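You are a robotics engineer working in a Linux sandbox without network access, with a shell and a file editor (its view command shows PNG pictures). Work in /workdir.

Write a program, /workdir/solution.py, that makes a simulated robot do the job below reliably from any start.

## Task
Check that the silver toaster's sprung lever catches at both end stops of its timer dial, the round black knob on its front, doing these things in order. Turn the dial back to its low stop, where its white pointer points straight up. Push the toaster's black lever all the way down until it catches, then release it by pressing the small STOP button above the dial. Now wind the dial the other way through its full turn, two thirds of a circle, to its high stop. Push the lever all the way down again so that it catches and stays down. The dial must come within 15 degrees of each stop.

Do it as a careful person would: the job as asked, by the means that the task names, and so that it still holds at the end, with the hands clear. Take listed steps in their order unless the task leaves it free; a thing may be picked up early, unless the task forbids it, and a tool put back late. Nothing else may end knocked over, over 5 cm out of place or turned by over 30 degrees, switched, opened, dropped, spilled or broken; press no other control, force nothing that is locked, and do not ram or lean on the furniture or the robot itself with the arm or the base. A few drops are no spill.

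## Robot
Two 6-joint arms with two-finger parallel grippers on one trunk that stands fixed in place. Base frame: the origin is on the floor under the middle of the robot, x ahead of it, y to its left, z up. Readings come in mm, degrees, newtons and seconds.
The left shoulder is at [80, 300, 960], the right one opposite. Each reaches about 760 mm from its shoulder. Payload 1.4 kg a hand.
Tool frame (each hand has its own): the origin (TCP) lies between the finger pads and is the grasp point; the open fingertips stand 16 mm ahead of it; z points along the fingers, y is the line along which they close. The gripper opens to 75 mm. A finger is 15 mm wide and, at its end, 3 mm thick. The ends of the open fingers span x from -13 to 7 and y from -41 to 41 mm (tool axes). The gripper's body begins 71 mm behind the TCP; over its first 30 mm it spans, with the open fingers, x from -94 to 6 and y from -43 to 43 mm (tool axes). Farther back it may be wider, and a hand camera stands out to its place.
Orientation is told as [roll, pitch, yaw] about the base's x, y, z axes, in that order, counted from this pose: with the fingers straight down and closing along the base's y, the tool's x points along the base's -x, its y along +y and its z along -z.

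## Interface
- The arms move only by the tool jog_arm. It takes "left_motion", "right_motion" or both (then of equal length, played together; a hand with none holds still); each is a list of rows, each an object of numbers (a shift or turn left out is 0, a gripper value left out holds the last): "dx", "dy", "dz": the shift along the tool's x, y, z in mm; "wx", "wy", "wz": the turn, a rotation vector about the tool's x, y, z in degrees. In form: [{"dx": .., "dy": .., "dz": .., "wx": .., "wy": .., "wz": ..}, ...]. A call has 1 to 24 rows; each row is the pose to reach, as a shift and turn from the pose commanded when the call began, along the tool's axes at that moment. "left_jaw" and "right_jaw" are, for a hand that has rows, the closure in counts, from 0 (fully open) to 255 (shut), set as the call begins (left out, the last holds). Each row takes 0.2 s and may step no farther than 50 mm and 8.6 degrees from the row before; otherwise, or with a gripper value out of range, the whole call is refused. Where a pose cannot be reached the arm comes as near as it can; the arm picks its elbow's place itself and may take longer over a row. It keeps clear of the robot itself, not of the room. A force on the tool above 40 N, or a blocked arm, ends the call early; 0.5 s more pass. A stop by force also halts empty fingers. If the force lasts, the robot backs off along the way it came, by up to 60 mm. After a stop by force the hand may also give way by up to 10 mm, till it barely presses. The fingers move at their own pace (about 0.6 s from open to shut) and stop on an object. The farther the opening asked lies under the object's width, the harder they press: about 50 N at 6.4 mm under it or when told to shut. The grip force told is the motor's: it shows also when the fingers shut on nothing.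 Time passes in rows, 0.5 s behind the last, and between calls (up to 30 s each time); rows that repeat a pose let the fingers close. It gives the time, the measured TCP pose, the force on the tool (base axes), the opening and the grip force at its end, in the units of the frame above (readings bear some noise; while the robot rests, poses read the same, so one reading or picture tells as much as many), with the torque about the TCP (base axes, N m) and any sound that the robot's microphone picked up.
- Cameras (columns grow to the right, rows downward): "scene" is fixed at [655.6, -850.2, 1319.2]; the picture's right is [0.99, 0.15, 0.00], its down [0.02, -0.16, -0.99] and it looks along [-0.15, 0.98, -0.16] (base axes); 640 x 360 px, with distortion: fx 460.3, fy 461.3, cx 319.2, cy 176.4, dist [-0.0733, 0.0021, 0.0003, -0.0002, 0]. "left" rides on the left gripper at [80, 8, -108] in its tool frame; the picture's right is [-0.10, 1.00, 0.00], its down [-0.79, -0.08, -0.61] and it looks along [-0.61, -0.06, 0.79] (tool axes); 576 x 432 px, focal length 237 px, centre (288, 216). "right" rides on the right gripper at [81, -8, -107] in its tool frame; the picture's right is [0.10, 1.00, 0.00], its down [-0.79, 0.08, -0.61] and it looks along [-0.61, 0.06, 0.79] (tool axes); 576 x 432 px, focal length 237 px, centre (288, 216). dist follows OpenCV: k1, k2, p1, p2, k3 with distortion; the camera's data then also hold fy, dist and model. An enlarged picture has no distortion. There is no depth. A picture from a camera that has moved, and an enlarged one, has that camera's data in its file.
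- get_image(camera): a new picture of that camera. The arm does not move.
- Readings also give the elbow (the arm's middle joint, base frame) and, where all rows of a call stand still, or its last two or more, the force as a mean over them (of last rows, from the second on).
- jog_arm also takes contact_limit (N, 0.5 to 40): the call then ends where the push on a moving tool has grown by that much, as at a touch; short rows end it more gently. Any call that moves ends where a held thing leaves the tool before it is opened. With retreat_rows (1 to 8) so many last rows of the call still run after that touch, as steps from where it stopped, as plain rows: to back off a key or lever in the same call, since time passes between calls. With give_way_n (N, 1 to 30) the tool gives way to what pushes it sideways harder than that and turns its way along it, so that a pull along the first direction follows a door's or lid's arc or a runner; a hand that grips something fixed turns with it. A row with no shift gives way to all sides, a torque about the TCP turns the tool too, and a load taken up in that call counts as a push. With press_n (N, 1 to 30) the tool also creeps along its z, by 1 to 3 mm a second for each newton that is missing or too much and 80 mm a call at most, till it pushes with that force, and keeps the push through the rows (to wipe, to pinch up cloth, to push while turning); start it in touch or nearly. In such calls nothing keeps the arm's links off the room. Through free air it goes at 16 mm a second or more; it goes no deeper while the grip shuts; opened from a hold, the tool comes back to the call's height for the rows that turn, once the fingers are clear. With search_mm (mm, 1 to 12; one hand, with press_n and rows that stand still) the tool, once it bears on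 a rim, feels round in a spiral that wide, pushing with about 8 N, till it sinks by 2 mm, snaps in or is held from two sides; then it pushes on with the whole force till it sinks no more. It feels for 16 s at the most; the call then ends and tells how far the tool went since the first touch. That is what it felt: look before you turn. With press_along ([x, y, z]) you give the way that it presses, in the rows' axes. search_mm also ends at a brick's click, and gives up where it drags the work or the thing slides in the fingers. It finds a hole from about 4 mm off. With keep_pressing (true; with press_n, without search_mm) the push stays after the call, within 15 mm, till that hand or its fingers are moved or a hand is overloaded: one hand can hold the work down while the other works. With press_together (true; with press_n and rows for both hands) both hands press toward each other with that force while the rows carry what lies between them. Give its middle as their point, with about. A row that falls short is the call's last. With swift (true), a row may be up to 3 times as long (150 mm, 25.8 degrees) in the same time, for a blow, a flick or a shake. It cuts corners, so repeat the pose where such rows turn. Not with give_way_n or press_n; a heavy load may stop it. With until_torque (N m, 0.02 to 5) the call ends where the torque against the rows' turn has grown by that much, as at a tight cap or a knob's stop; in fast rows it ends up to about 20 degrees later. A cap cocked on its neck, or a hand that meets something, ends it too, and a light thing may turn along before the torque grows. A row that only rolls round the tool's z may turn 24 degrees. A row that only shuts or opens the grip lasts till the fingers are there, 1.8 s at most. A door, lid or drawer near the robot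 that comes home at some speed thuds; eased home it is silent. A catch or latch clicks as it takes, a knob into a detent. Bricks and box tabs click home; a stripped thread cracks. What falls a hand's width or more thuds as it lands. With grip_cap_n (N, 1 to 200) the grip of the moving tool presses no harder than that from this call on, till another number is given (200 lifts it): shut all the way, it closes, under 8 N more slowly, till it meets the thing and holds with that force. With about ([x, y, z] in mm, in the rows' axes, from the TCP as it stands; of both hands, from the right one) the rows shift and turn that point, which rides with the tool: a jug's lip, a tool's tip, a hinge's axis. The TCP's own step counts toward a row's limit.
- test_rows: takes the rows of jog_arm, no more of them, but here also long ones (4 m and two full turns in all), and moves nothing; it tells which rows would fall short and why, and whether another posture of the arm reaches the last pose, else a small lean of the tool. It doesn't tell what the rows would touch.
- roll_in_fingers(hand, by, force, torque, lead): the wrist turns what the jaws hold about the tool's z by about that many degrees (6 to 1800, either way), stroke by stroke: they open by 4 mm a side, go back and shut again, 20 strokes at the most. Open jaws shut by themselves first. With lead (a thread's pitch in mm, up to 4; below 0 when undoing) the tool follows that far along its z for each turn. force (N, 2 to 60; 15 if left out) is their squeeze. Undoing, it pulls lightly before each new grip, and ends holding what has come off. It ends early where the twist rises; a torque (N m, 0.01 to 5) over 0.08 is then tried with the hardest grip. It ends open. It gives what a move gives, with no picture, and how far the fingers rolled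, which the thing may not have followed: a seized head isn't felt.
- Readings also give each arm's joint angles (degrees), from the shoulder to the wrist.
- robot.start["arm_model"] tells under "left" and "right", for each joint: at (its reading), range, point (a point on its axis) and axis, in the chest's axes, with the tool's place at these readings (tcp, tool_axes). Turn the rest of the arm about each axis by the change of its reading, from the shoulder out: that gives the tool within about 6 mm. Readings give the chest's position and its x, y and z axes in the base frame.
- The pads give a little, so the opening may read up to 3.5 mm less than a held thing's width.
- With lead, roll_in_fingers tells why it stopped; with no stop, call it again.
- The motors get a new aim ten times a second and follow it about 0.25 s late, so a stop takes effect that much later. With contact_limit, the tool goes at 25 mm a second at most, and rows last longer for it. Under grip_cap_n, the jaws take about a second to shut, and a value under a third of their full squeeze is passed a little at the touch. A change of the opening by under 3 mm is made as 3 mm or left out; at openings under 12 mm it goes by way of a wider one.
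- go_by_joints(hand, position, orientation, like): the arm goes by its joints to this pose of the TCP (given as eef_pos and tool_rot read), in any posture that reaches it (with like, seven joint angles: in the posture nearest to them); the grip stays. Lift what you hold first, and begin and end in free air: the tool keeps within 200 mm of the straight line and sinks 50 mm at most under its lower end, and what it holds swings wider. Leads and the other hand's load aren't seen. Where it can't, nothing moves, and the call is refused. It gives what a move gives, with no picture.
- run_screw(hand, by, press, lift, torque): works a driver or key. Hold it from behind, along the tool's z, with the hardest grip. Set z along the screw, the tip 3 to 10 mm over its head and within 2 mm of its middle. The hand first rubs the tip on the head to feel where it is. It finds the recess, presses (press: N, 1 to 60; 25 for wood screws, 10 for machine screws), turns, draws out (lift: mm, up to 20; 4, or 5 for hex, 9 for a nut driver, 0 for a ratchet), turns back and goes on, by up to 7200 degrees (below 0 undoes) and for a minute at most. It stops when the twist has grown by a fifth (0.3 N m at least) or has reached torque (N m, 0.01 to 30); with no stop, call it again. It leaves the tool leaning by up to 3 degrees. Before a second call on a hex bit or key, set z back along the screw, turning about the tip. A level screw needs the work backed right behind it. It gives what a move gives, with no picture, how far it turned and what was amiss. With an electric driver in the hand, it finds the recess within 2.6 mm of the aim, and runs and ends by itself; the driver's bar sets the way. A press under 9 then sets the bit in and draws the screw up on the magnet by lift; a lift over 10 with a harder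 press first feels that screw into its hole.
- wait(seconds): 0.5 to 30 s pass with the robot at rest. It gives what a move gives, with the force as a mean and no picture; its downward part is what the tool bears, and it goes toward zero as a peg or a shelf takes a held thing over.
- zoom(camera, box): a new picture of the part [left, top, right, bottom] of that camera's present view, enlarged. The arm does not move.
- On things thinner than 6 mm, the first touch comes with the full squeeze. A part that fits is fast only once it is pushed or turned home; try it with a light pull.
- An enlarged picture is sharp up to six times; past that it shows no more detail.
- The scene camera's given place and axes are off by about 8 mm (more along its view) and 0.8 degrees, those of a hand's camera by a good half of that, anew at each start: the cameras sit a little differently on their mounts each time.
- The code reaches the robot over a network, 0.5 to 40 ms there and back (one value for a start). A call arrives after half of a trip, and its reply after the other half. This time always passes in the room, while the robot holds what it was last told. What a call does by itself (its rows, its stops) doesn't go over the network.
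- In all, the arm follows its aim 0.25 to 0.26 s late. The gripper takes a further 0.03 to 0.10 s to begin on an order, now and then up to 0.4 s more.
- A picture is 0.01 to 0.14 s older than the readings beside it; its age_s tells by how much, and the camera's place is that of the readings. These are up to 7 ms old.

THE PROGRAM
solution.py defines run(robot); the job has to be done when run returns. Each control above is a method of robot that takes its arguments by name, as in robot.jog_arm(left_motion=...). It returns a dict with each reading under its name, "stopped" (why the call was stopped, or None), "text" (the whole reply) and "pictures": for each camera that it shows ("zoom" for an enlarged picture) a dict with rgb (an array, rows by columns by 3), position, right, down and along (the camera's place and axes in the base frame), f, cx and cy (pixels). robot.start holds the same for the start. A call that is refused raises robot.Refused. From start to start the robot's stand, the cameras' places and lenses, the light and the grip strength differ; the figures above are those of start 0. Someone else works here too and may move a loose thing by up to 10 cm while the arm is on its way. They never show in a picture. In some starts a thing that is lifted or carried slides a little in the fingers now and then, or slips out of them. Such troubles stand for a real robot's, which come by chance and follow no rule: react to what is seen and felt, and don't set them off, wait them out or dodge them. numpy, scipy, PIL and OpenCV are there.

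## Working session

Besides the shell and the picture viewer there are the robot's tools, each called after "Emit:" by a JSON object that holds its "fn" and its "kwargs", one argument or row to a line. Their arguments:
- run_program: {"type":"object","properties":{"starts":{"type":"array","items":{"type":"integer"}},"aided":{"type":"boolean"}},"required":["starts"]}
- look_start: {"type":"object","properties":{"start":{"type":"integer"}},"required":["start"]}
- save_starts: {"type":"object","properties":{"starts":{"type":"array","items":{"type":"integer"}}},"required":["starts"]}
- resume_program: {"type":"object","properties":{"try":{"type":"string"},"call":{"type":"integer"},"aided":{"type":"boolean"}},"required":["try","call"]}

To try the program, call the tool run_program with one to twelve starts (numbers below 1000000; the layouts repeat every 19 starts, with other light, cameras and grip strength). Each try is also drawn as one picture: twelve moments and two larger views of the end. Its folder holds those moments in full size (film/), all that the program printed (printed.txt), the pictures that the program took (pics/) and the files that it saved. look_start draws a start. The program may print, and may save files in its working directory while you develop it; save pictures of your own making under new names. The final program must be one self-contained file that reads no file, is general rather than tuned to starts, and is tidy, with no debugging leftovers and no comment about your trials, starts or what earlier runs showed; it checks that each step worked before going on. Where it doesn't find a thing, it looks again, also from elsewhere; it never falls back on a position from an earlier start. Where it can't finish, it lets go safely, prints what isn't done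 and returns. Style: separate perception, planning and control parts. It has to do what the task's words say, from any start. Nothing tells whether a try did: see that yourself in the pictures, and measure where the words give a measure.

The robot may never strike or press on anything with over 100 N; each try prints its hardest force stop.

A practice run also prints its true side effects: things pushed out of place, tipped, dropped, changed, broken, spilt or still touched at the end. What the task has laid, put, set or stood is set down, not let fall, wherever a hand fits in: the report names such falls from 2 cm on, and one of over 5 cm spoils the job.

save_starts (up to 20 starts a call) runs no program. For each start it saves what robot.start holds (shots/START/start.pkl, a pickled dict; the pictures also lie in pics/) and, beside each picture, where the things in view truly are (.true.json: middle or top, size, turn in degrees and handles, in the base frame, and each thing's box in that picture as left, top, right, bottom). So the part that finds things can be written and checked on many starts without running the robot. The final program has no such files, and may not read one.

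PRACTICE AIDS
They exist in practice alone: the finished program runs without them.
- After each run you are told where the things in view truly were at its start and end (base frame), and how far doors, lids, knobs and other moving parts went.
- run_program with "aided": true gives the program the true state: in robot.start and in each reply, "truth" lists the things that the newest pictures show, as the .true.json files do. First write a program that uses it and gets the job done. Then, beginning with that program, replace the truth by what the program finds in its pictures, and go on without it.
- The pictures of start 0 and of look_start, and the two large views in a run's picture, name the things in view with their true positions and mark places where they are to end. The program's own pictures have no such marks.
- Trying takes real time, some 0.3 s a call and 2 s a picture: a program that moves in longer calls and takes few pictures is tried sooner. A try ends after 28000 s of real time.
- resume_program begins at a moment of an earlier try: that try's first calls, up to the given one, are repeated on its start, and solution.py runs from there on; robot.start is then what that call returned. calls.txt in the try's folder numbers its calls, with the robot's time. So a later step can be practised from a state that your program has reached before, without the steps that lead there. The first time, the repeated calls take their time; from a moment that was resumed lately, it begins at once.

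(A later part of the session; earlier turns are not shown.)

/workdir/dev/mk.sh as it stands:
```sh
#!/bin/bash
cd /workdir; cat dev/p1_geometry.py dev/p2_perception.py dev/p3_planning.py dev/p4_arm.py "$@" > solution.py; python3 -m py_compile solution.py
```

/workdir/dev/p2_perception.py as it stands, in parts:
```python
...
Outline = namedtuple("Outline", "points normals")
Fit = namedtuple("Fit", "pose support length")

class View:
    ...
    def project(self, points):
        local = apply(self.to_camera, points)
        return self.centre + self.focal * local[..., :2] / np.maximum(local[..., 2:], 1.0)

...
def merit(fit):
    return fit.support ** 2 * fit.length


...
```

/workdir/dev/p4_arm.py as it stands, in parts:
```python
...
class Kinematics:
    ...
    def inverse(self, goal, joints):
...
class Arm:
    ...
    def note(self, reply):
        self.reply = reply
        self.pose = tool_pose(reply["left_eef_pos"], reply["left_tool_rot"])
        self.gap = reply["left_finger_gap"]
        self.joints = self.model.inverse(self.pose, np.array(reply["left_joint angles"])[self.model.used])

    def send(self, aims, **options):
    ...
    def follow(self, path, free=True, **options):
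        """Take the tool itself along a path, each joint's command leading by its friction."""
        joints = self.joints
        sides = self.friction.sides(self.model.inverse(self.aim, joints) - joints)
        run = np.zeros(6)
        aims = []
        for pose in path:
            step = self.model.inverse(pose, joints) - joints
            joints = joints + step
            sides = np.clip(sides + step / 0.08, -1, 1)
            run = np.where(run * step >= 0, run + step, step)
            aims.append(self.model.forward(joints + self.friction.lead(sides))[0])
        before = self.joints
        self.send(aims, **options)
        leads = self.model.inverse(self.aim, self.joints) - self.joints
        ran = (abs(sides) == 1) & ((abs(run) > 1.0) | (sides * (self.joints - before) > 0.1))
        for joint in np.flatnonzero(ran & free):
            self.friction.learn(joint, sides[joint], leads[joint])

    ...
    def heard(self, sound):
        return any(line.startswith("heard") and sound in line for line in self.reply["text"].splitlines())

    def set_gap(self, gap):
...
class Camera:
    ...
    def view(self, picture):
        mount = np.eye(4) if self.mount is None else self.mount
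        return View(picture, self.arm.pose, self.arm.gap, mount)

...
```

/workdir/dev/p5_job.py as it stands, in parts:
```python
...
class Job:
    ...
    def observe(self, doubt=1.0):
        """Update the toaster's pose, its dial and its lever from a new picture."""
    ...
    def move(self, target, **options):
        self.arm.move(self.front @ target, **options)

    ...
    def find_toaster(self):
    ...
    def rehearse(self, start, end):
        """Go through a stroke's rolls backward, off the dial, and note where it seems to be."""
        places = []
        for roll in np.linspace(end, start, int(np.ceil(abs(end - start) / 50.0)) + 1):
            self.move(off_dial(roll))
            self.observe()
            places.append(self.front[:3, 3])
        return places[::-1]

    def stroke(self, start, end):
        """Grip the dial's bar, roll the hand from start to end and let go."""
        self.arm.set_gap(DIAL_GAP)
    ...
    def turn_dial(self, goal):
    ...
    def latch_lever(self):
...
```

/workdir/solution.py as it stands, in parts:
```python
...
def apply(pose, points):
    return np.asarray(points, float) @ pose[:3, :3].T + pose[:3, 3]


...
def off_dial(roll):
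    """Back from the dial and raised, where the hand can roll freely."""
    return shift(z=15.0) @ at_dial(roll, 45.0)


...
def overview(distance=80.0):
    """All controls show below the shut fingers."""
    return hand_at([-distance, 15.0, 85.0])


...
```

View /workdir/pics/s.png

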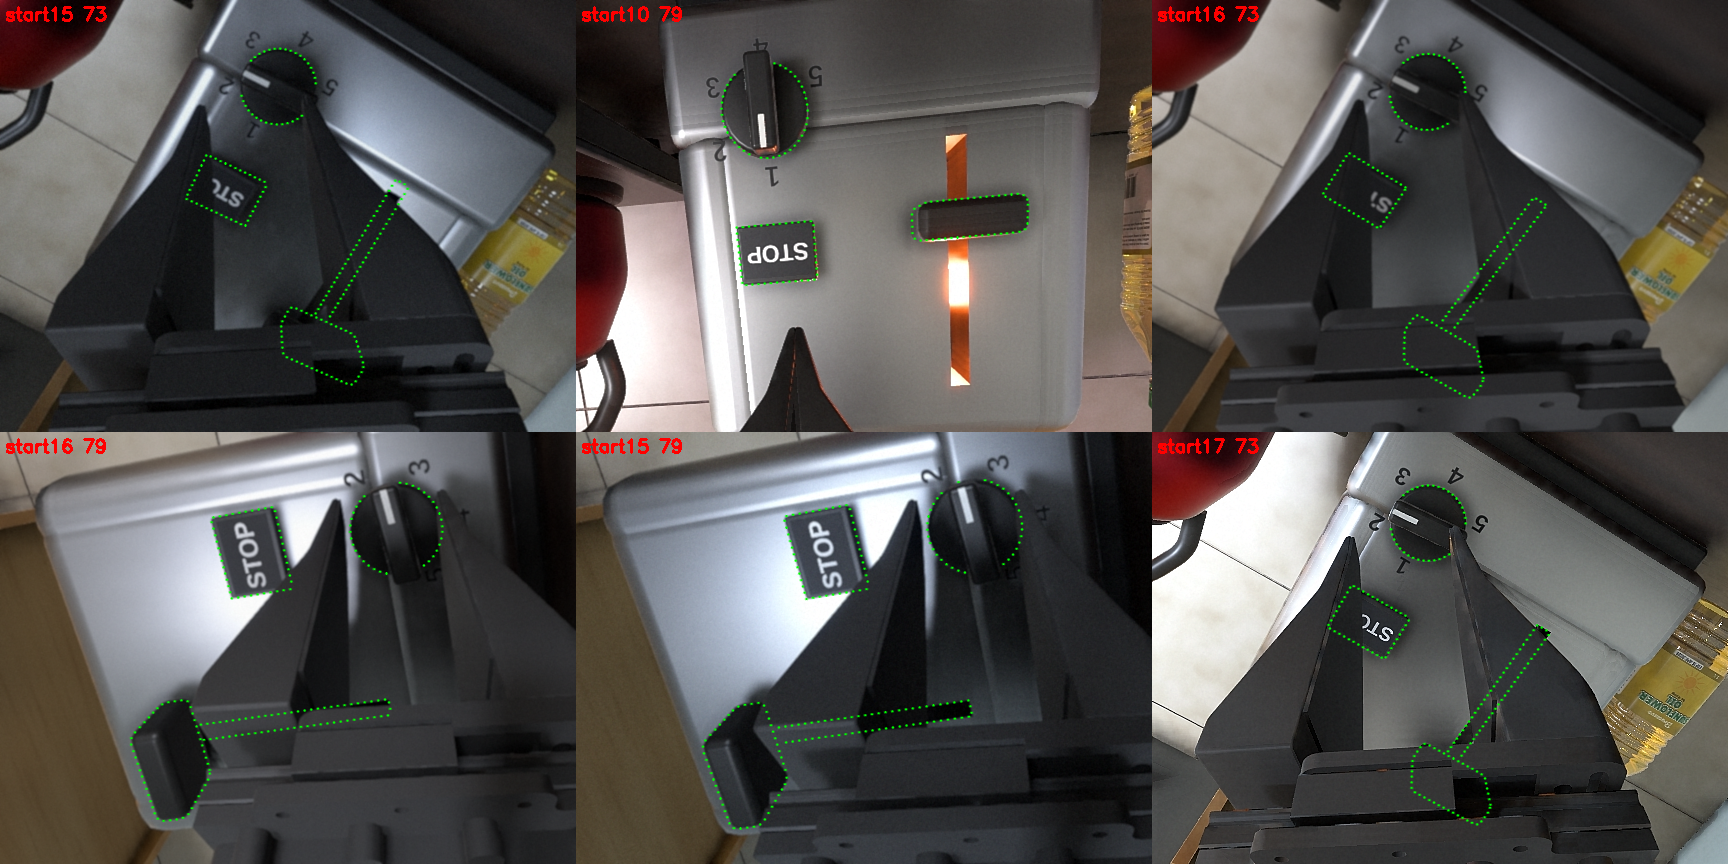

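```bash
cd /workdir && python3 - <<'EOF'
p='dev/p5_job.py'; s=open(p).read()
old='''            self.move(off_dial(roll))
            self.observe()
            places.append'''
new='''            self.move(off_dial(roll))
            try:
                self.observe()
            except Failed:
                if roll in (start, end):    # in between, the hand may hide too much
                    raise
            places.append'''
assert old in s
open(p,'w').write(s.replace(old,new))
for k,f in enumerate(['p1_geometry','p2_perception','p3_planning','p4_arm','p5_job']):
    p=f'dev/{f}.py'; s=open(p).read().strip('\n')
    open(p,'w').write(s+('\n' if k==4 else '\n\n\n'))
EOF
dev/mk.sh dev/p5_job.py; wc -l solution.py; python3 -m pyflakes solution.py 2>&1 | head; awk 'length>100{print FILENAME": "FNR": "length}' solution.py
python3 - <<'EOF'
import ast,re
s=open('/workdir/solution.py').read(); t=ast.parse(s)
names=[n.name for n in ast.walk(t) if isinstance(n,(ast.FunctionDef,ast.ClassDef))]
names+=[x.id for n in t.body if isinstance(n,ast.Assign) for g in n.targets for x in ast.walk(g) if isinstance(x,ast.Name)]
names+=[a.asname or a.name for n in t.body if isinstance(n,(ast.Import,ast.ImportFrom)) for a in n.names]
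print('used once:',[n for n in set(names) if len(re.findall(r'\b'+n+r'\b',s))<2])
EOF
grep -n -i -E "open\(|pickle|truth|debug|start [0-9]|trial|earlier" solution.py; grep -n -B3 -A2 "^# -----" solution.py; sed -n '/^# -* job/,$p' solution.py
```

```text
826 solution.py
python3.13: No module named pyflakes
solution.py: 548: 106
solution.py: 598: 106
used once: []
282:        def misses(trial):
283:            return np.sum((edges - view.project(apply(trial, points))) * normals, axis=1)
316:    trials = []
320:        trials.append((fit_outline(view, guess, outline_at, doubt), outline_at))
321:    fit, outline_at = max(trials, key=lambda trial: merit(trial[0]))
20-    """A step didn't work out."""
21-
22-
23:# ------------------------------------------------------------------ geometry
24-
25-FINGERS_DOWN = np.diag([-1.0, 1.0, -1.0])
--
88-    return np.array([[x, radius * np.cos(a), radius * np.sin(a)] for x in xs for a in around])
89-
90-
91:# -------------------------------------------------------------------- shapes
92-# The toaster's frame lies where the dial's axis meets the front: x into the
93-# toaster, y to the left, z up. The dial's angle is a turn about x from straight up.
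--
119-    return [(shape + [0, gap / 2, 0]) * [1, side, 1] for side in (-1, 1)]
120-
121-
122:# ---------------------------------------------------------------- perception
123-
124-Outline = namedtuple("Outline", "points normals")
--
380-    return float(travels[np.argmax(scores)]) if max(scores) > 0.3 else None
381-
382-
383:# ------------------------------------------------------------------ planning
384-# Poses of the tool in the toaster's frame. The hand leans down by TILT: then its
385-# camera, which hangs below it, clears the counter and its body clears the toaster.
--
464-            for share in eased(int(np.ceil(abs(end - start) / 4.0)) + 1)]
465-
466-
467:# ------------------------------------------------------------------- control
468-
469-SQUEEZE = 15.0           # newtons; so light that the fingers give at the dial's stops
--
635-        return self.view(self.robot.zoom(camera="left", box=box)["pictures"]["zoom"])
636-
637-
638:# ----------------------------------------------------------------------- job
639-
640-DIAL_GAP = 32.0          # of the fingers round the dial's bar
# ----------------------------------------------------------------------- job

DIAL_GAP = 32.0          # of the fingers round the dial's bar
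DIAL_TOLERANCE = 7.0
ATTEMPTS = 3


class Job:
    """The job's steps, each aimed and checked by the hand's camera."""

    def __init__(self, robot):
        self.arm = Arm(robot)
        self.camera = Camera(robot, self.arm)
        self.front = None        # the toaster's pose as last seen; it varies with the arm's posture
        self.anchor = None       # that pose as seen from the overview
        self.dial = None         # the last reading since the dial was touched
        self.lever = None        # the reading in the last picture

    def observe(self, doubt=1.0):
        """Update the toaster's pose, its dial and its lever from a new picture."""
        expected = shift(*self.front[:3, 3] - self.anchor[:3, 3]) @ self.anchor
        for sideways in (15.0, 30.0):
            view = self.camera.look_at(apply(expected, np.vstack([DISC, BUTTON, SLOT, LEVER])))
            fit = track_front(view, expected, self.dial, sideways, doubt)
            if fit.support > 0.62 and fit.length > 70.0:
                dial = read_dial(view, fit.pose)
                self.dial = self.dial if dial is None else dial
                self.front, self.lever = fit.pose, read_lever(view, fit.pose)
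                return
        raise Failed("the toaster isn't where it was expected")

    def move(self, target, **options):
        self.arm.move(self.front @ target, **options)

    def align(self, target, within, **options):
        """Bring the hand to a pose in the toaster's frame, within so much along its x, y and z."""
        for _ in range(5):
            self.move(target, **options)
            self.observe()
            place = apply(np.linalg.inv(self.front), self.arm.pose[:3, 3])
            miss = np.max(abs(place - target[:3, 3]) / within)
            if miss < 1.0:
                return
        if miss > 2.0:
            raise Failed("the hand doesn't get to its place")

    def inspect(self, distance=80.0, doubt=1.0):
        """Look at all controls from the overview."""
        if self.arm.gap > 3.0:
            self.arm.set_gap(0.0)
        self.front = self.anchor
        self.move(overview(distance))
        self.observe(doubt)
        self.anchor = self.front

    def lever_is(self, travel):
        return self.lever is not None and abs(self.lever - travel) < 8.0

    def dial_is(self, angle, tolerance=DIAL_TOLERANCE):
        return self.dial is not None and abs(self.dial - angle) < tolerance

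    def find_toaster(self):
        self.camera.calibrate()
        self.arm.rise(LOOKOUT_FLOOR)
        for lookout in lookouts():
            self.arm.move(lookout)
            self.arm.reset_aim()
            self.camera.calibrate()
            fit = search_front(self.camera.look())[0]
            if fit.support > 0.75 and fit.length > 200.0:
                break
        else:
            raise Failed("the toaster wasn't found")
        self.anchor, self.dial = fit.pose, None
        self.inspect(distance=130.0, doubt=4.0)
        self.inspect(doubt=4.0)

    def rehearse(self, start, end):
        """Go through a stroke's rolls backward, off the dial, and note where it seems to be."""
        places = []
        for roll in np.linspace(end, start, int(np.ceil(abs(end - start) / 50.0)) + 1):
            self.move(off_dial(roll))
            try:
                self.observe()
            except Failed:
                if roll in (start, end):    # in between, the hand may hide too much
                    raise
            places.append(self.front[:3, 3])
        return places[::-1]

    def stroke(self, start, end):
        """Grip the dial's bar, roll the hand from start to end and let go."""
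        self.arm.set_gap(DIAL_GAP)
        places = self.rehearse(start, end)
        self.align(at_dial(start, 18.0), within=(5.0, 4.5, 4.5))
        self.align(at_dial(start, GRIP_CLEARANCE), within=(2.5, 3.5, 3.5), step=8.0, free=False)
        self.dial = None
        self.arm.set_gap(0.0)
        if not 6.0 < self.arm.gap < 15.0:
            raise Failed("the fingers missed the dial's bar")
        self.arm.follow(stroke_path(self.front, start, end, places), free=False)
        self.arm.set_gap(DIAL_GAP)
        self.front = shift(*places[-1] - places[0]) @ self.front
        self.move(off_dial(end), free=False)
        self.arm.reset_aim()

    def turn_dial(self, goal):
        for _ in range(4):
            if self.dial is None:
                raise Failed("the dial's pointer doesn't show")
            if self.dial_is(goal):
                return
            self.stroke(*plan_stroke(self.dial, goal))
            self.inspect()
        if not self.dial_is(goal, DIAL_TOLERANCE + 3.0):
            raise Failed("the dial doesn't get to its stop")

    def latch_lever(self):
        if self.lever_is(LEVER_TRAVEL):
            return
        self.align(over_lever(14.0, back=30.0), within=(12.0, 12.0, 10.0))
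        self.align(over_lever(10.0), within=(3.0, 6.0, 4.5))
        self.move(over_lever(-LEVER_TRAVEL - 12.0, back=2.0), step=8.0, free=False)
        self.move(over_lever(14.0, back=10.0), free=False)
        self.observe()
        if not self.lever_is(LEVER_TRAVEL):
            raise Failed("the lever didn't catch")

    def press_stop(self):
        """Release the lever, which must still be down, before the timer does."""
        self.align(at_button(35.0), within=(15.0, 12.0, 12.0))
        self.align(at_button(10.0), within=(3.5, 5.0, 3.5))
        if not self.lever_is(LEVER_TRAVEL):
            raise Failed("the lever rose before STOP was pressed")
        self.move(at_button(0.0), step=8.0, free=False)
        nudge = shift(*self.front[:3, :3] @ [2.5, 0.0, 1.5])
        for _ in range(7):
            released = self.arm.heard("pop")
            self.arm.send([nudge @ self.arm.aim] * 2)    # after the pop, this presses it home
            if released:
                break
        self.move(at_button(35.0), free=False)
        self.inspect()
        if not self.lever_is(0.0):
            raise Failed("STOP didn't release the lever")

    def latch_and_release(self):
        self.latch_lever()
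        self.press_stop()

    def latch_and_leave(self):
        self.latch_lever()
        self.inspect()
        if not (self.lever_is(LEVER_TRAVEL) and self.dial_is(DIAL_HIGH, 12.0)):
            raise Failed("the lever isn't down with the dial at its high stop")
        self.move(overview(160.0))

    def let_go(self):
        """Open the fingers and back away from the toaster."""
        self.arm.set_gap(DIAL_GAP)
        if self.front is not None:
            room = -apply(np.linalg.inv(self.front), self.arm.pose[:3, 3])[0]
            away = self.front[:3, 0] * min(room - 110.0, 0.0)
            self.arm.move(shift(*away) @ self.arm.pose, free=False)
        self.arm.reset_aim()
        self.front = None


def run(robot):
    job = Job(robot)
    steps = [("turning the dial to its low stop", partial(job.turn_dial, DIAL_LOW)),
             ("latching the lever and releasing it with STOP", job.latch_and_release),
             ("winding the dial to its high stop", partial(job.turn_dial, DIAL_HIGH)),
             ("latching the lever again", job.latch_and_leave)]
    for number, (name, step) in enumerate(steps):
        for _ in range(ATTEMPTS):
            try:
                if job.front is None:
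                    job.find_toaster()
                step()
                break
            except (Failed, robot.Refused) as trouble:
                print(f"Trouble in {name}: {trouble}")
                with suppress(Failed, robot.Refused):
                    job.let_go()
        else:
            print("Not done: " + "; ".join(name for name, _ in steps[number:]))
            return
    print("Done: the lever caught at both end stops of the dial.")
```

```bash
cd /workdir && python3 - <<'EOF'
def edit(p,pairs):
    s=open(p).read()
    for a,b in pairs:
        assert s.count(a)==1,(p,a,s.count(a)); s=s.replace(a,b)
    open(p,'w').write(s)
edit('dev/p2_perception.py',[
 ("def misses(trial):","def misses(candidate):"),
 ("            return np.sum((edges - view.project(apply(trial, points))) * normals, axis=1)","            return np.sum((edges - view.project(apply(candidate, points))) * normals, axis=1)"),
 ("    trials = []\n","    states = []\n"),
 ("        trials.append((fit","        states.append((fit"),
 ("max(trials, key=lambda trial: merit(trial[0]))","max(states, key=lambda state: merit(state[0]))"),
 ('Fit = namedtuple("Fit", "pose support length")','Fit = namedtuple("Fit", "pose support length")    # the share and the length of outline on edges'),
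])
edit('dev/p4_arm.py',[
 ('''        self.joints = self.model.inverse(self.pose, np.array(reply["left_joint angles"])[self.model.used])
''','''        joints = np.array(reply["left_joint angles"])[self.model.used]
        self.joints = self.model.inverse(self.pose, joints)
'''),
 ('''        return any(line.startswith("heard") and sound in line for line in self.reply["text"].splitlines())
''','''        lines = self.reply["text"].splitlines()
        return any(line.startswith("heard") and sound in line for line in lines)
'''),
 ('''        """Take the tool itself along a path, each joint's command leading by its friction."""
''','''        """Take the tool itself along a path, each joint's command leading by its friction.

        A free move touches nothing, so the friction is learnt from how it ends.
        """
'''),
])
edit('dev/p5_job.py',[
 ("    def find_toaster(self):\n","    def find_toaster(self):\n        \"\"\"Look from one lookout after another, and come in to the overview.\"\"\"\n"),
 ("    def turn_dial(self, goal):\n","    def turn_dial(self, goal):\n        \"\"\"Turn the dial stroke by stroke, till its pointer shows at this end stop.\"\"\"\n"),
 ("    def latch_lever(self):\n","    def latch_lever(self):\n        \"\"\"Push the lever home with the shut fingers, lift them off and see that it stays.\"\"\"\n"),
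])
EOF
dev/mk.sh dev/p5_job.py; awk 'length>100{print FILENAME": "FNR": "length}' solution.py; md5sum solution.py; tail -n 3 solution.py; cp solution.py dev/final_candidate.py
```

```text
76da9a47d016963ef80f1145b72b6d2c  solution.py
            print("Not done: " + "; ".join(name for name, _ in steps[number:]))
            return
    print("Done: the lever caught at both end stops of the dial.")
```

Emit:
{"fn": "run_program", "kwargs": {
  "starts": [101,2025,3307,48113,577,60912,7741,81236,904417,250,333333,19]
}}

```text
start 101: the program ran to its end; ended at 175 s after 100 calls; force stops 0; side effects: none; picture: runs/011_start101/film.png
truly, at the start (base frame, mm): browning dial middle [642.0, 47.0, 971.0], turned to 100.0 degrees (shut 0.0, open 240.0); toaster lever middle [734.0, 103.0, 1054.0], slid to -0.0 (shut 0.0, open 55.0); toaster cancel button middle [645.0, 47.0, 1026.0], slid to -0.0 (shut 0.0, open 2.0); dishwasher power button middle [375.0, -349.0, 752.0], slid to -0.0 (shut 0.0, open 2.0); dishwasher start button middle [375.0, -409.0, 752.0], slid to -0.0 (shut 0.0, open 2.0); dishwasher program dial middle [373.0, -582.0, 762.0], turned to -0.0 degrees (shut 0.0, open 240.0); leftover egg roll middle [609.0, 420.0, 934.0], turned -90.0 degrees; side plate middle [630.0, 420.0, 924.0], turned -90.0 degrees; right hot plate knob middle [657.0, -360.0, 944.0], turned to 0.0 degrees (shut 0.0, open 165.0); leftover egg roll middle [647.0, 420.0, 934.0], turned -90.0 degrees; left hot plate knob middle [657.0, -175.0, 944.0], turned to 0.0 degrees (shut 0.0, open 165.0); dishwasher door middle [403.0, -434.0, 496.0], turned to -0.0 degrees (shut 0.0, open 88.0)
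truly, at the end (base frame, mm): browning dial middle [642.0, 47.0, 971.0], turned to 240.0 degrees (shut 0.0, open 240.0); toaster lever middle [734.0, 103.0, 999.0], slid to 54.5 (shut 0.0, open 55.0); toaster cancel button middle [645.0, 47.0, 1026.0], slid to -0.0 (shut 0.0, open 2.0); dishwasher power button middle [375.0, -349.0, 752.0], slid to -0.0 (shut 0.0, open 2.0); dishwasher start button middle [375.0, -409.0, 752.0], slid to -0.0 (shut 0.0, open 2.0); dishwasher program dial middle [373.0, -582.0, 762.0], turned to -0.0 degrees (shut 0.0, open 240.0); toaster middle [790.0, 92.0, 1016.0], turned -90.0 degrees; left hot plate knob middle [657.0, -175.0, 944.0], turned to 0.0 degrees (shut 0.0, open 165.0); right hot plate knob middle [657.0, -360.0, 944.0], turned to 0.0 degrees (shut 0.0, open 165.0); leftover egg roll middle [609.0, 420.0, 934.0], turned -90.0 degrees; red kettle middle [794.0, -195.0, 1075.0], turned -28.0 degrees; kettle lid middle [805.0, -175.0, 1112.0], turned -28.0 degrees; side plate middle [630.0, 420.0, 924.0], turned -90.0 degrees; leftover egg roll middle [647.0, 420.0, 934.0], turned -90.0 degrees; dishwasher door middle [403.0, -434.0, 496.0], turned to -0.0 degrees (shut 0.0, open 88.0)
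truly, parts that move: browning dial turns from 0 (shut) to 240 (open) degrees: 100 at the start, -0 to 240 on the way, 240 at the end; toaster lever slides from 0 (shut) to 55 (open) mm: -0 at the start, -0 to 54.8 on the way, 54.5 at the end; toaster cancel button slides from 0 (shut) to 2 (open) mm: -0 at the start, -0 to 2 on the way, -0 at the end; dishwasher power button slides from 0 (shut) to 2 (open) mm: -0 at the start, -0 to -0 on the way, -0 at the end; dishwasher start button slides from 0 (shut) to 2 (open) mm: -0 at the start, -0 to -0 on the way, -0 at the end; dishwasher program dial turns from 0 (shut) to 240 (open) degrees: -0 at the start, -0 to -0 on the way, -0 at the end; right hot plate knob turns from 0 (shut) to 165 (open) degrees: 0 at the start, 0 to 0 on the way, 0 at the end; left hot plate knob turns from 0 (shut) to 165 (open) degrees: 0 at the start, 0 to 0 on the way, 0 at the end
Done: the lever caught at both end stops of the dial.

start 2025: the program ran to its end; ended at 172 s after 97 calls; force stops 0; side effects: none; picture: runs/011_start2025/film.png
truly, at the start (base frame, mm): browning dial middle [592.0, 47.0, 971.0], turned to 100.0 degrees (shut 0.0, open 240.0); toaster lever middle [684.0, 103.0, 1054.0], slid to -0.0 (shut 0.0, open 55.0); toaster cancel button middle [595.0, 47.0, 1026.0], slid to -0.0 (shut 0.0, open 2.0); dishwasher power button middle [325.0, -349.0, 752.0], slid to -0.0 (shut 0.0, open 2.0); dishwasher start button middle [325.0, -409.0, 752.0], slid to -0.0 (shut 0.0, open 2.0); leftover egg roll middle [559.0, 420.0, 934.0], turned -90.0 degrees; side plate middle [580.0, 420.0, 924.0], turned -90.0 degrees; dishwasher program dial middle [323.0, -582.0, 762.0], turned to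 -0.0 degrees (shut 0.0, open 240.0); leftover egg roll middle [597.0, 420.0, 934.0], turned -90.0 degrees; left hot plate knob middle [607.0, -175.0, 944.0], turned to 0.0 degrees (shut 0.0, open 165.0); dishwasher door middle [353.0, -434.0, 496.0], turned to -0.0 degrees (shut 0.0, open 88.0)
truly, at the end (base frame, mm): browning dial middle [592.0, 47.0, 971.0], turned to 240.0 degrees (shut 0.0, open 240.0); toaster lever middle [684.0, 103.0, 999.0], slid to 54.5 (shut 0.0, open 55.0); toaster cancel button middle [595.0, 47.0, 1026.0], slid to -0.0 (shut 0.0, open 2.0); dishwasher power button middle [325.0, -349.0, 752.0], slid to -0.0 (shut 0.0, open 2.0); dishwasher start button middle [325.0, -409.0, 752.0], slid to -0.0 (shut 0.0, open 2.0); dishwasher program dial middle [323.0, -582.0, 762.0], turned to -0.0 degrees (shut 0.0, open 240.0); left hot plate knob middle [607.0, -175.0, 944.0], turned to 0.0 degrees (shut 0.0, open 165.0); toaster middle [740.0, 92.0, 1016.0], turned -90.0 degrees; leftover egg roll middle [559.0, 420.0, 934.0], turned -90.0 degrees; red kettle middle [744.0, -195.0, 1075.0], turned -28.0 degrees; kettle lid middle [755.0, -175.0, 1112.0], turned -28.0 degrees; side plate middle [580.0, 420.0, 924.0], turned -90.0 degrees; dishwasher door middle [353.0, -434.0, 496.0], turned to -0.0 degrees (shut 0.0, open 88.0); leftover egg roll middle [597.0, 420.0, 934.0], turned -90.0 degrees
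truly, parts that move: browning dial turns from 0 (shut) to 240 (open) degrees: 100 at the start, -0 to 240 on the way, 240 at the end; toaster lever slides from 0 (shut) to 55 (open) mm: -0 at the start, -0 to 54.8 on the way, 54.5 at the end; toaster cancel button slides from 0 (shut) to 2 (open) mm: -0 at the start, -0 to 1.6 on the way, -0 at the end; dishwasher power button slides from 0 (shut) to 2 (open) mm: -0 at the start, -0 to -0 on the way, -0 at the end; dishwasher start button slides from 0 (shut) to 2 (open) mm: -0 at the start, -0 to -0 on the way, -0 at the end; dishwasher program dial turns from 0 (shut) to 240 (open) degrees: -0 at the start, -0 to -0 on the way, -0 at the end; left hot plate knob turns from 0 (shut) to 165 (open) degrees: 0 at the start, 0 to 0 on the way, 0 at the end; dishwasher door turns from 0 (shut) to 88 (open) degrees: -0 at the start, -0 to -0 on the way, -0 at the end
Done: the lever caught at both end stops of the dial.

start 3307: the program ran to its end; ended at 204 s after 115 calls; force stops 1, the hardest at 40 N; side effects: none; picture: runs/011_start3307/film.png
truly, at the start (base frame, mm): browning dial middle [592.0, -3.0, 971.0], turned to 100.0 degrees (shut 0.0, open 240.0); toaster lever middle [684.0, 53.0, 1054.0], slid to -0.0 (shut 0.0, open 55.0); toaster cancel button middle [595.0, -3.0, 1026.0], slid to -0.0 (shut 0.0, open 2.0); dishwasher power button middle [325.0, -399.0, 752.0], slid to -0.0 (shut 0.0, open 2.0); dishwasher start button middle [325.0, -459.0, 752.0], slid to -0.0 (shut 0.0, open 2.0); leftover egg roll middle [559.0, 370.0, 934.0], turned -90.0 degrees; side plate middle [580.0, 370.0, 924.0], turned -90.0 degrees; left hot plate knob middle [607.0, -225.0,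 944.0], turned to 0.0 degrees (shut 0.0, open 165.0); dishwasher door middle [353.0, -484.0, 496.0], turned to -0.0 degrees (shut 0.0, open 88.0)
truly, at the end (base frame, mm): browning dial middle [592.0, -2.0, 971.0], turned to 240.0 degrees (shut 0.0, open 240.0); toaster lever middle [684.0, 54.0, 999.0], slid to 54.5 (shut 0.0, open 55.0); toaster cancel button middle [595.0, -2.0, 1026.0], slid to -0.0 (shut 0.0, open 2.0); dishwasher power button middle [325.0, -399.0, 752.0], slid to -0.0 (shut 0.0, open 2.0); dishwasher start button middle [325.0, -459.0, 752.0], slid to -0.0 (shut 0.0, open 2.0); left hot plate knob middle [607.0, -225.0, 944.0], turned to 0.0 degrees (shut 0.0, open 165.0); toaster middle [740.0, 43.0, 1016.0], turned -90.0 degrees; leftover egg roll middle [559.0, 370.0, 934.0], turned -90.0 degrees; red kettle middle [744.0, -245.0, 1075.0], turned -28.0 degrees; kettle lid middle [755.0, -225.0, 1112.0], turned -28.0 degrees; side plate middle [580.0, 370.0, 924.0], turned -90.0 degrees; leftover egg roll middle [597.0, 370.0, 934.0], turned -90.0 degrees; dishwasher door middle [353.0, -484.0, 496.0], turned to -0.0 degrees (shut 0.0, open 88.0)
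truly, parts that move: browning dial turns from 0 (shut) to 240 (open) degrees: 100 at the start, -0 to 240 on the way, 240 at the end; toaster lever slides from 0 (shut) to 55 (open) mm: -0 at the start, -0 to 54.8 on the way, 54.5 at the end; toaster cancel button slides from 0 (shut) to 2 (open) mm: -0 at the start, -0 to 0.5 on the way, -0 at the end; dishwasher power button slides from 0 (shut) to 2 (open) mm: -0 at the start, -0 to -0 on the way, -0 at the end; dishwasher start button slides from 0 (shut) to 2 (open) mm: -0 at the start, -0 to -0 on the way, -0 at the end; left hot plate knob turns from 0 (shut) to 165 (open) degrees: 0 at the start, 0 to 0 on the way, 0 at the end; dishwasher door turns from 0 (shut) to 88 (open) degrees: -0 at the start, -0 to -0 on the way, -0 at the end
Trouble in latching the lever and releasing it with STOP: the arm was stopped: stopped in row 16 (left hand): the force on the tool passed its limit at 40 N (the readings are from after the stop); the commanded pose is now the measured one
Trouble in latching the lever and releasing it with STOP: the toaster isn't where it was expected
Done: the lever caught at both end stops of the dial.

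start 48113: the program ran to its end; ended at 174 s after 99 calls; force stops 0; side effects: none; picture: runs/011_start48113/film.png
truly, at the start (base frame, mm): browning dial middle [592.0, 47.0, 971.0], turned to 100.0 degrees (shut 0.0, open 240.0); toaster lever middle [684.0, 103.0, 1054.0], slid to -0.0 (shut 0.0, open 55.0); toaster cancel button middle [595.0, 47.0, 1026.0], slid to -0.0 (shut 0.0, open 2.0); dishwasher power button middle [325.0, -349.0, 752.0], slid to -0.0 (shut 0.0, open 2.0); dishwasher start button middle [325.0, -409.0, 752.0], slid to -0.0 (shut 0.0, open 2.0); leftover egg roll middle [559.0, 420.0, 934.0], turned -90.0 degrees; side plate middle [580.0, 420.0, 924.0], turned -90.0 degrees; dishwasher program dial middle [323.0, -582.0, 762.0], turned to -0.0 degrees (shut 0.0, open 240.0); right hot plate knob middle [607.0, -360.0, 944.0], turned to 0.0 degrees (shut 0.0, open 165.0); leftover egg roll middle [597.0, 420.0, 934.0], turned -90.0 degrees; left hot plate knob middle [607.0, -175.0, 944.0], turned to 0.0 degrees (shut 0.0, open 165.0); dishwasher door middle [353.0, -434.0, 496.0], turned to -0.0 degrees (shut 0.0, open 88.0)
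truly, at the end (base frame, mm): browning dial middle [592.0, 47.0, 971.0], turned to 240.0 degrees (shut 0.0, open 240.0); toaster lever middle [684.0, 103.0, 999.0], slid to 54.5 (shut 0.0, open 55.0); toaster cancel button middle [595.0, 47.0, 1026.0], slid to -0.0 (shut 0.0, open 2.0); dishwasher power button middle [325.0, -349.0, 752.0], slid to -0.0 (shut 0.0, open 2.0); dishwasher start button middle [325.0, -409.0, 752.0], slid to -0.0 (shut 0.0, open 2.0); dishwasher program dial middle [323.0, -582.0, 762.0], turned to -0.0 degrees (shut 0.0, open 240.0); right hot plate knob middle [607.0, -360.0, 944.0], turned to 0.0 degrees (shut 0.0, open 165.0); toaster middle [740.0, 92.0, 1016.0], turned -90.0 degrees; left hot plate knob middle [607.0, -175.0, 944.0], turned to 0.0 degrees (shut 0.0, open 165.0); leftover egg roll middle [559.0, 420.0, 934.0], turned -90.0 degrees; kettle lid middle [755.0, -175.0, 1112.0], turned -28.0 degrees; red kettle middle [744.0, -195.0, 1075.0], turned -28.0 degrees; dishwasher door middle [353.0, -434.0, 496.0], turned to -0.0 degrees (shut 0.0, open 88.0); side plate middle [580.0, 420.0, 924.0], turned -90.0 degrees; leftover egg roll middle [597.0, 420.0, 934.0], turned -90.0 degrees
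truly, parts that move: browning dial turns from 0 (shut) to 240 (open) degrees: 100 at the start, -0 to 240 on the way, 240 at the end; toaster lever slides from 0 (shut) to 55 (open) mm: -0 at the start, -0 to 54.8 on the way, 54.5 at the end; toaster cancel button slides from 0 (shut) to 2 (open) mm: -0 at the start, -0 to 2.3 on the way, -0 at the end; dishwasher power button slides from 0 (shut) to 2 (open) mm: -0 at the start, -0 to -0 on the way, -0 at the end; dishwasher start button slides from 0 (shut) to 2 (open) mm: -0 at the start, -0 to -0 on the way, -0 at the end; dishwasher program dial turns from 0 (shut) to 240 (open) degrees: -0 at the start, -0 to -0 on the way, -0 at the end; right hot plate knob turns from 0 (shut) to 165 (open) degrees: 0 at the start, 0 to 0 on the way, 0 at the end; left hot plate knob turns from 0 (shut) to 165 (open) degrees: 0 at the start, 0 to 0 on the way, 0 at the end
Done: the lever caught at both end stops of the dial.

start 577: the program ran to its end; ended at 178 s after 98 calls; force stops 0; side effects: none; picture: runs/011_start577/film.png
truly, at the start (base frame, mm): browning dial middle [592.0, -3.0, 971.0], turned to 100.0 degrees (shut 0.0, open 240.0); toaster lever middle [684.0, 53.0, 1054.0], slid to -0.0 (shut 0.0, open 55.0); toaster cancel button middle [595.0, -3.0, 1026.0], slid to -0.0 (shut 0.0, open 2.0); dishwasher power button middle [325.0, -399.0, 752.0], slid to -0.0 (shut 0.0, open 2.0); dishwasher start button middle [325.0, -459.0, 752.0], slid to -0.0 (shut 0.0, open 2.0); leftover egg roll middle [559.0, 370.0, 934.0], turned -90.0 degrees; side plate middle [580.0, 370.0, 924.0], turned -90.0 degrees; left hot plate knob middle [607.0, -225.0, 944.0], turned to 0.0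 degrees (shut 0.0, open 165.0); dishwasher door middle [353.0, -484.0, 496.0], turned to -0.0 degrees (shut 0.0, open 88.0)
truly, at the end (base frame, mm): browning dial middle [592.0, -3.0, 971.0], turned to 240.0 degrees (shut 0.0, open 240.0); toaster lever middle [684.0, 53.0, 999.0], slid to 54.5 (shut 0.0, open 55.0); toaster cancel button middle [595.0, -3.0, 1026.0], slid to -0.0 (shut 0.0, open 2.0); dishwasher power button middle [325.0, -399.0, 752.0], slid to -0.0 (shut 0.0, open 2.0); dishwasher start button middle [325.0, -459.0, 752.0], slid to -0.0 (shut 0.0, open 2.0); left hot plate knob middle [607.0, -225.0, 944.0], turned to 0.0 degrees (shut 0.0, open 165.0); toaster middle [740.0, 42.0, 1016.0], turned -90.0 degrees; leftover egg roll middle [559.0, 370.0, 934.0], turned -90.0 degrees; kettle lid middle [755.0, -225.0, 1112.0], turned -28.0 degrees; red kettle middle [744.0, -245.0, 1075.0], turned -28.0 degrees; side plate middle [580.0, 370.0, 924.0], turned -90.0 degrees; leftover egg roll middle [597.0, 370.0, 934.0], turned -90.0 degrees; dishwasher door middle [353.0, -484.0, 496.0], turned to -0.0 degrees (shut 0.0, open 88.0)
truly, parts that move: browning dial turns from 0 (shut) to 240 (open) degrees: 100 at the start, -0 to 240 on the way, 240 at the end; toaster lever slides from 0 (shut) to 55 (open) mm: -0 at the start, -0 to 54.8 on the way, 54.5 at the end; toaster cancel button slides from 0 (shut) to 2 (open) mm: -0 at the start, -0 to 1.2 on the way, -0 at the end; dishwasher power button slides from 0 (shut) to 2 (open) mm: -0 at the start, -0 to -0 on the way, -0 at the end; dishwasher start button slides from 0 (shut) to 2 (open) mm: -0 at the start, -0 to -0 on the way, -0 at the end; left hot plate knob turns from 0 (shut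) to 165 (open) degrees: 0 at the start, 0 to 0 on the way, 0 at the end; dishwasher door turns from 0 (shut) to 88 (open) degrees: -0 at the start, -0 to -0 on the way, -0 at the end
Done: the lever caught at both end stops of the dial.

start 60912: the program ran to its end; ended at 174 s after 98 calls; force stops 0; side effects: none; picture: runs/011_start60912/film.png
truly, at the start (base frame, mm): browning dial middle [592.0, 47.0, 971.0], turned to 100.0 degrees (shut 0.0, open 240.0); toaster lever middle [684.0, 103.0, 1054.0], slid to -0.0 (shut 0.0, open 55.0); toaster cancel button middle [595.0, 47.0, 1026.0], slid to -0.0 (shut 0.0, open 2.0); dishwasher power button middle [325.0, -349.0, 752.0], slid to -0.0 (shut 0.0, open 2.0); dishwasher start button middle [325.0, -409.0, 752.0], slid to -0.0 (shut 0.0, open 2.0); leftover egg roll middle [559.0, 420.0, 934.0], turned -90.0 degrees; side plate middle [580.0, 420.0, 924.0], turned -90.0 degrees; dishwasher program dial middle [323.0, -582.0, 762.0], turned to -0.0 degrees (shut 0.0, open 240.0); leftover egg roll middle [597.0, 420.0, 934.0], turned -90.0 degrees; left hot plate knob middle [607.0, -175.0, 944.0], turned to 0.0 degrees (shut 0.0, open 165.0); dishwasher door middle [353.0, -434.0, 496.0], turned to -0.0 degrees (shut 0.0, open 88.0)
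truly, at the end (base frame, mm): browning dial middle [592.0, 48.0, 971.0], turned to 240.0 degrees (shut 0.0, open 240.0); toaster lever middle [684.0, 104.0, 999.0], slid to 54.5 (shut 0.0, open 55.0); toaster cancel button middle [595.0, 48.0, 1026.0], slid to -0.0 (shut 0.0, open 2.0); dishwasher power button middle [325.0, -349.0, 752.0], slid to -0.0 (shut 0.0, open 2.0); dishwasher start button middle [325.0, -409.0, 752.0], slid to -0.0 (shut 0.0, open 2.0); dishwasher program dial middle [323.0, -582.0, 762.0], turned to -0.0 degrees (shut 0.0, open 240.0); toaster middle [740.0, 93.0, 1016.0], turned -90.0 degrees; left hot plate knob middle [607.0, -175.0, 944.0], turned to 0.0 degrees (shut 0.0, open 165.0); leftover egg roll middle [559.0, 420.0, 934.0], turned -90.0 degrees; kettle lid middle [755.0, -175.0, 1112.0], turned -28.0 degrees; red kettle middle [744.0, -195.0, 1075.0], turned -28.0 degrees; side plate middle [580.0, 420.0, 924.0], turned -90.0 degrees; dishwasher door middle [353.0, -434.0, 496.0], turned to -0.0 degrees (shut 0.0, open 88.0); leftover egg roll middle [597.0, 420.0, 934.0], turned -90.0 degrees
truly, parts that move: browning dial turns from 0 (shut) to 240 (open) degrees: 100 at the start, -0 to 240 on the way, 240 at the end; toaster lever slides from 0 (shut) to 55 (open) mm: -0 at the start, -0 to 54.8 on the way, 54.5 at the end; toaster cancel button slides from 0 (shut) to 2 (open) mm: -0 at the start, -0 to 2 on the way, -0 at the end; dishwasher power button slides from 0 (shut) to 2 (open) mm: -0 at the start, -0 to -0 on the way, -0 at the end; dishwasher start button slides from 0 (shut) to 2 (open) mm: -0 at the start, -0 to -0 on the way, -0 at the end; dishwasher program dial turns from 0 (shut) to 240 (open)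 degrees: -0 at the start, -0 to -0 on the way, -0 at the end; left hot plate knob turns from 0 (shut) to 165 (open) degrees: 0 at the start, 0 to 0 on the way, 0 at the end; dishwasher door turns from 0 (shut) to 88 (open) degrees: -0 at the start, -0 to -0 on the way, -0 at the end
Done: the lever caught at both end stops of the dial.

start 7741: the program ran to its end; ended at 175 s after 98 calls; force stops 0; side effects: none; picture: runs/011_start7741/film.png
truly, at the start (base frame, mm): browning dial middle [592.0, 47.0, 971.0], turned to 100.0 degrees (shut 0.0, open 240.0); toaster lever middle [684.0, 103.0, 1054.0], slid to -0.0 (shut 0.0, open 55.0); toaster cancel button middle [595.0, 47.0, 1026.0], slid to -0.0 (shut 0.0, open 2.0); dishwasher power button middle [325.0, -349.0, 752.0], slid to -0.0 (shut 0.0, open 2.0); dishwasher start button middle [325.0, -409.0, 752.0], slid to -0.0 (shut 0.0, open 2.0); leftover egg roll middle [559.0, 420.0, 934.0], turned -90.0 degrees; side plate middle [580.0, 420.0, 924.0], turned -90.0 degrees; dishwasher program dial middle [323.0, -582.0, 762.0], turned to -0.0 degrees (shut 0.0, open 240.0); leftover egg roll middle [597.0, 420.0, 934.0], turned -90.0 degrees; left hot plate knob middle [607.0, -175.0, 944.0], turned to 0.0 degrees (shut 0.0, open 165.0); dishwasher door middle [353.0, -434.0, 496.0], turned to -0.0 degrees (shut 0.0, open 88.0)
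truly, at the end (base frame, mm): browning dial middle [592.0, 48.0, 971.0], turned to 240.0 degrees (shut 0.0, open 240.0); toaster lever middle [684.0, 103.0, 999.0], slid to 54.5 (shut 0.0, open 55.0); toaster cancel button middle [595.0, 48.0, 1026.0], slid to -0.0 (shut 0.0, open 2.0); dishwasher power button middle [325.0, -349.0, 752.0], slid to -0.0 (shut 0.0, open 2.0); dishwasher start button middle [325.0, -409.0, 752.0], slid to -0.0 (shut 0.0, open 2.0); dishwasher program dial middle [323.0, -582.0, 762.0], turned to -0.0 degrees (shut 0.0, open 240.0); right hot plate knob middle [607.0, -360.0, 944.0], turned to 0.0 degrees (shut 0.0, open 165.0); left hot plate knob middle [607.0, -175.0, 944.0], turned to 0.0 degrees (shut 0.0, open 165.0); toaster middle [740.0, 93.0, 1016.0], turned -90.0 degrees; leftover egg roll middle [559.0, 420.0, 934.0], turned -90.0 degrees; red kettle middle [744.0, -195.0, 1075.0], turned -28.0 degrees; kettle lid middle [755.0, -175.0, 1112.0], turned -28.0 degrees; dishwasher door middle [353.0, -434.0, 496.0], turned to -0.0 degrees (shut 0.0, open 88.0); side plate middle [580.0, 420.0, 924.0], turned -90.0 degrees; leftover egg roll middle [597.0, 420.0, 934.0], turned -90.0 degrees
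truly, parts that move: browning dial turns from 0 (shut) to 240 (open) degrees: 100 at the start, -0 to 240 on the way, 240 at the end; toaster lever slides from 0 (shut) to 55 (open) mm: -0 at the start, -0 to 54.9 on the way, 54.5 at the end; toaster cancel button slides from 0 (shut) to 2 (open) mm: -0 at the start, -0 to 2.3 on the way, -0 at the end; dishwasher power button slides from 0 (shut) to 2 (open) mm: -0 at the start, -0 to -0 on the way, -0 at the end; dishwasher start button slides from 0 (shut) to 2 (open) mm: -0 at the start, -0 to -0 on the way, -0 at the end; dishwasher program dial turns from 0 (shut) to 240 (open) degrees: -0 at the start, -0 to -0 on the way, -0 at the end; left hot plate knob turns from 0 (shut) to 165 (open) degrees: 0 at the start, 0 to 0 on the way, 0 at the end; dishwasher door turns from 0 (shut) to 88 (open) degrees: -0 at the start, -0 to -0 on the way, -0 at the end
Done: the lever caught at both end stops of the dial.

start 81236: the program ran to its end; ended at 173 s after 100 calls; force stops 0; side effects: none; picture: runs/011_start81236/film.png
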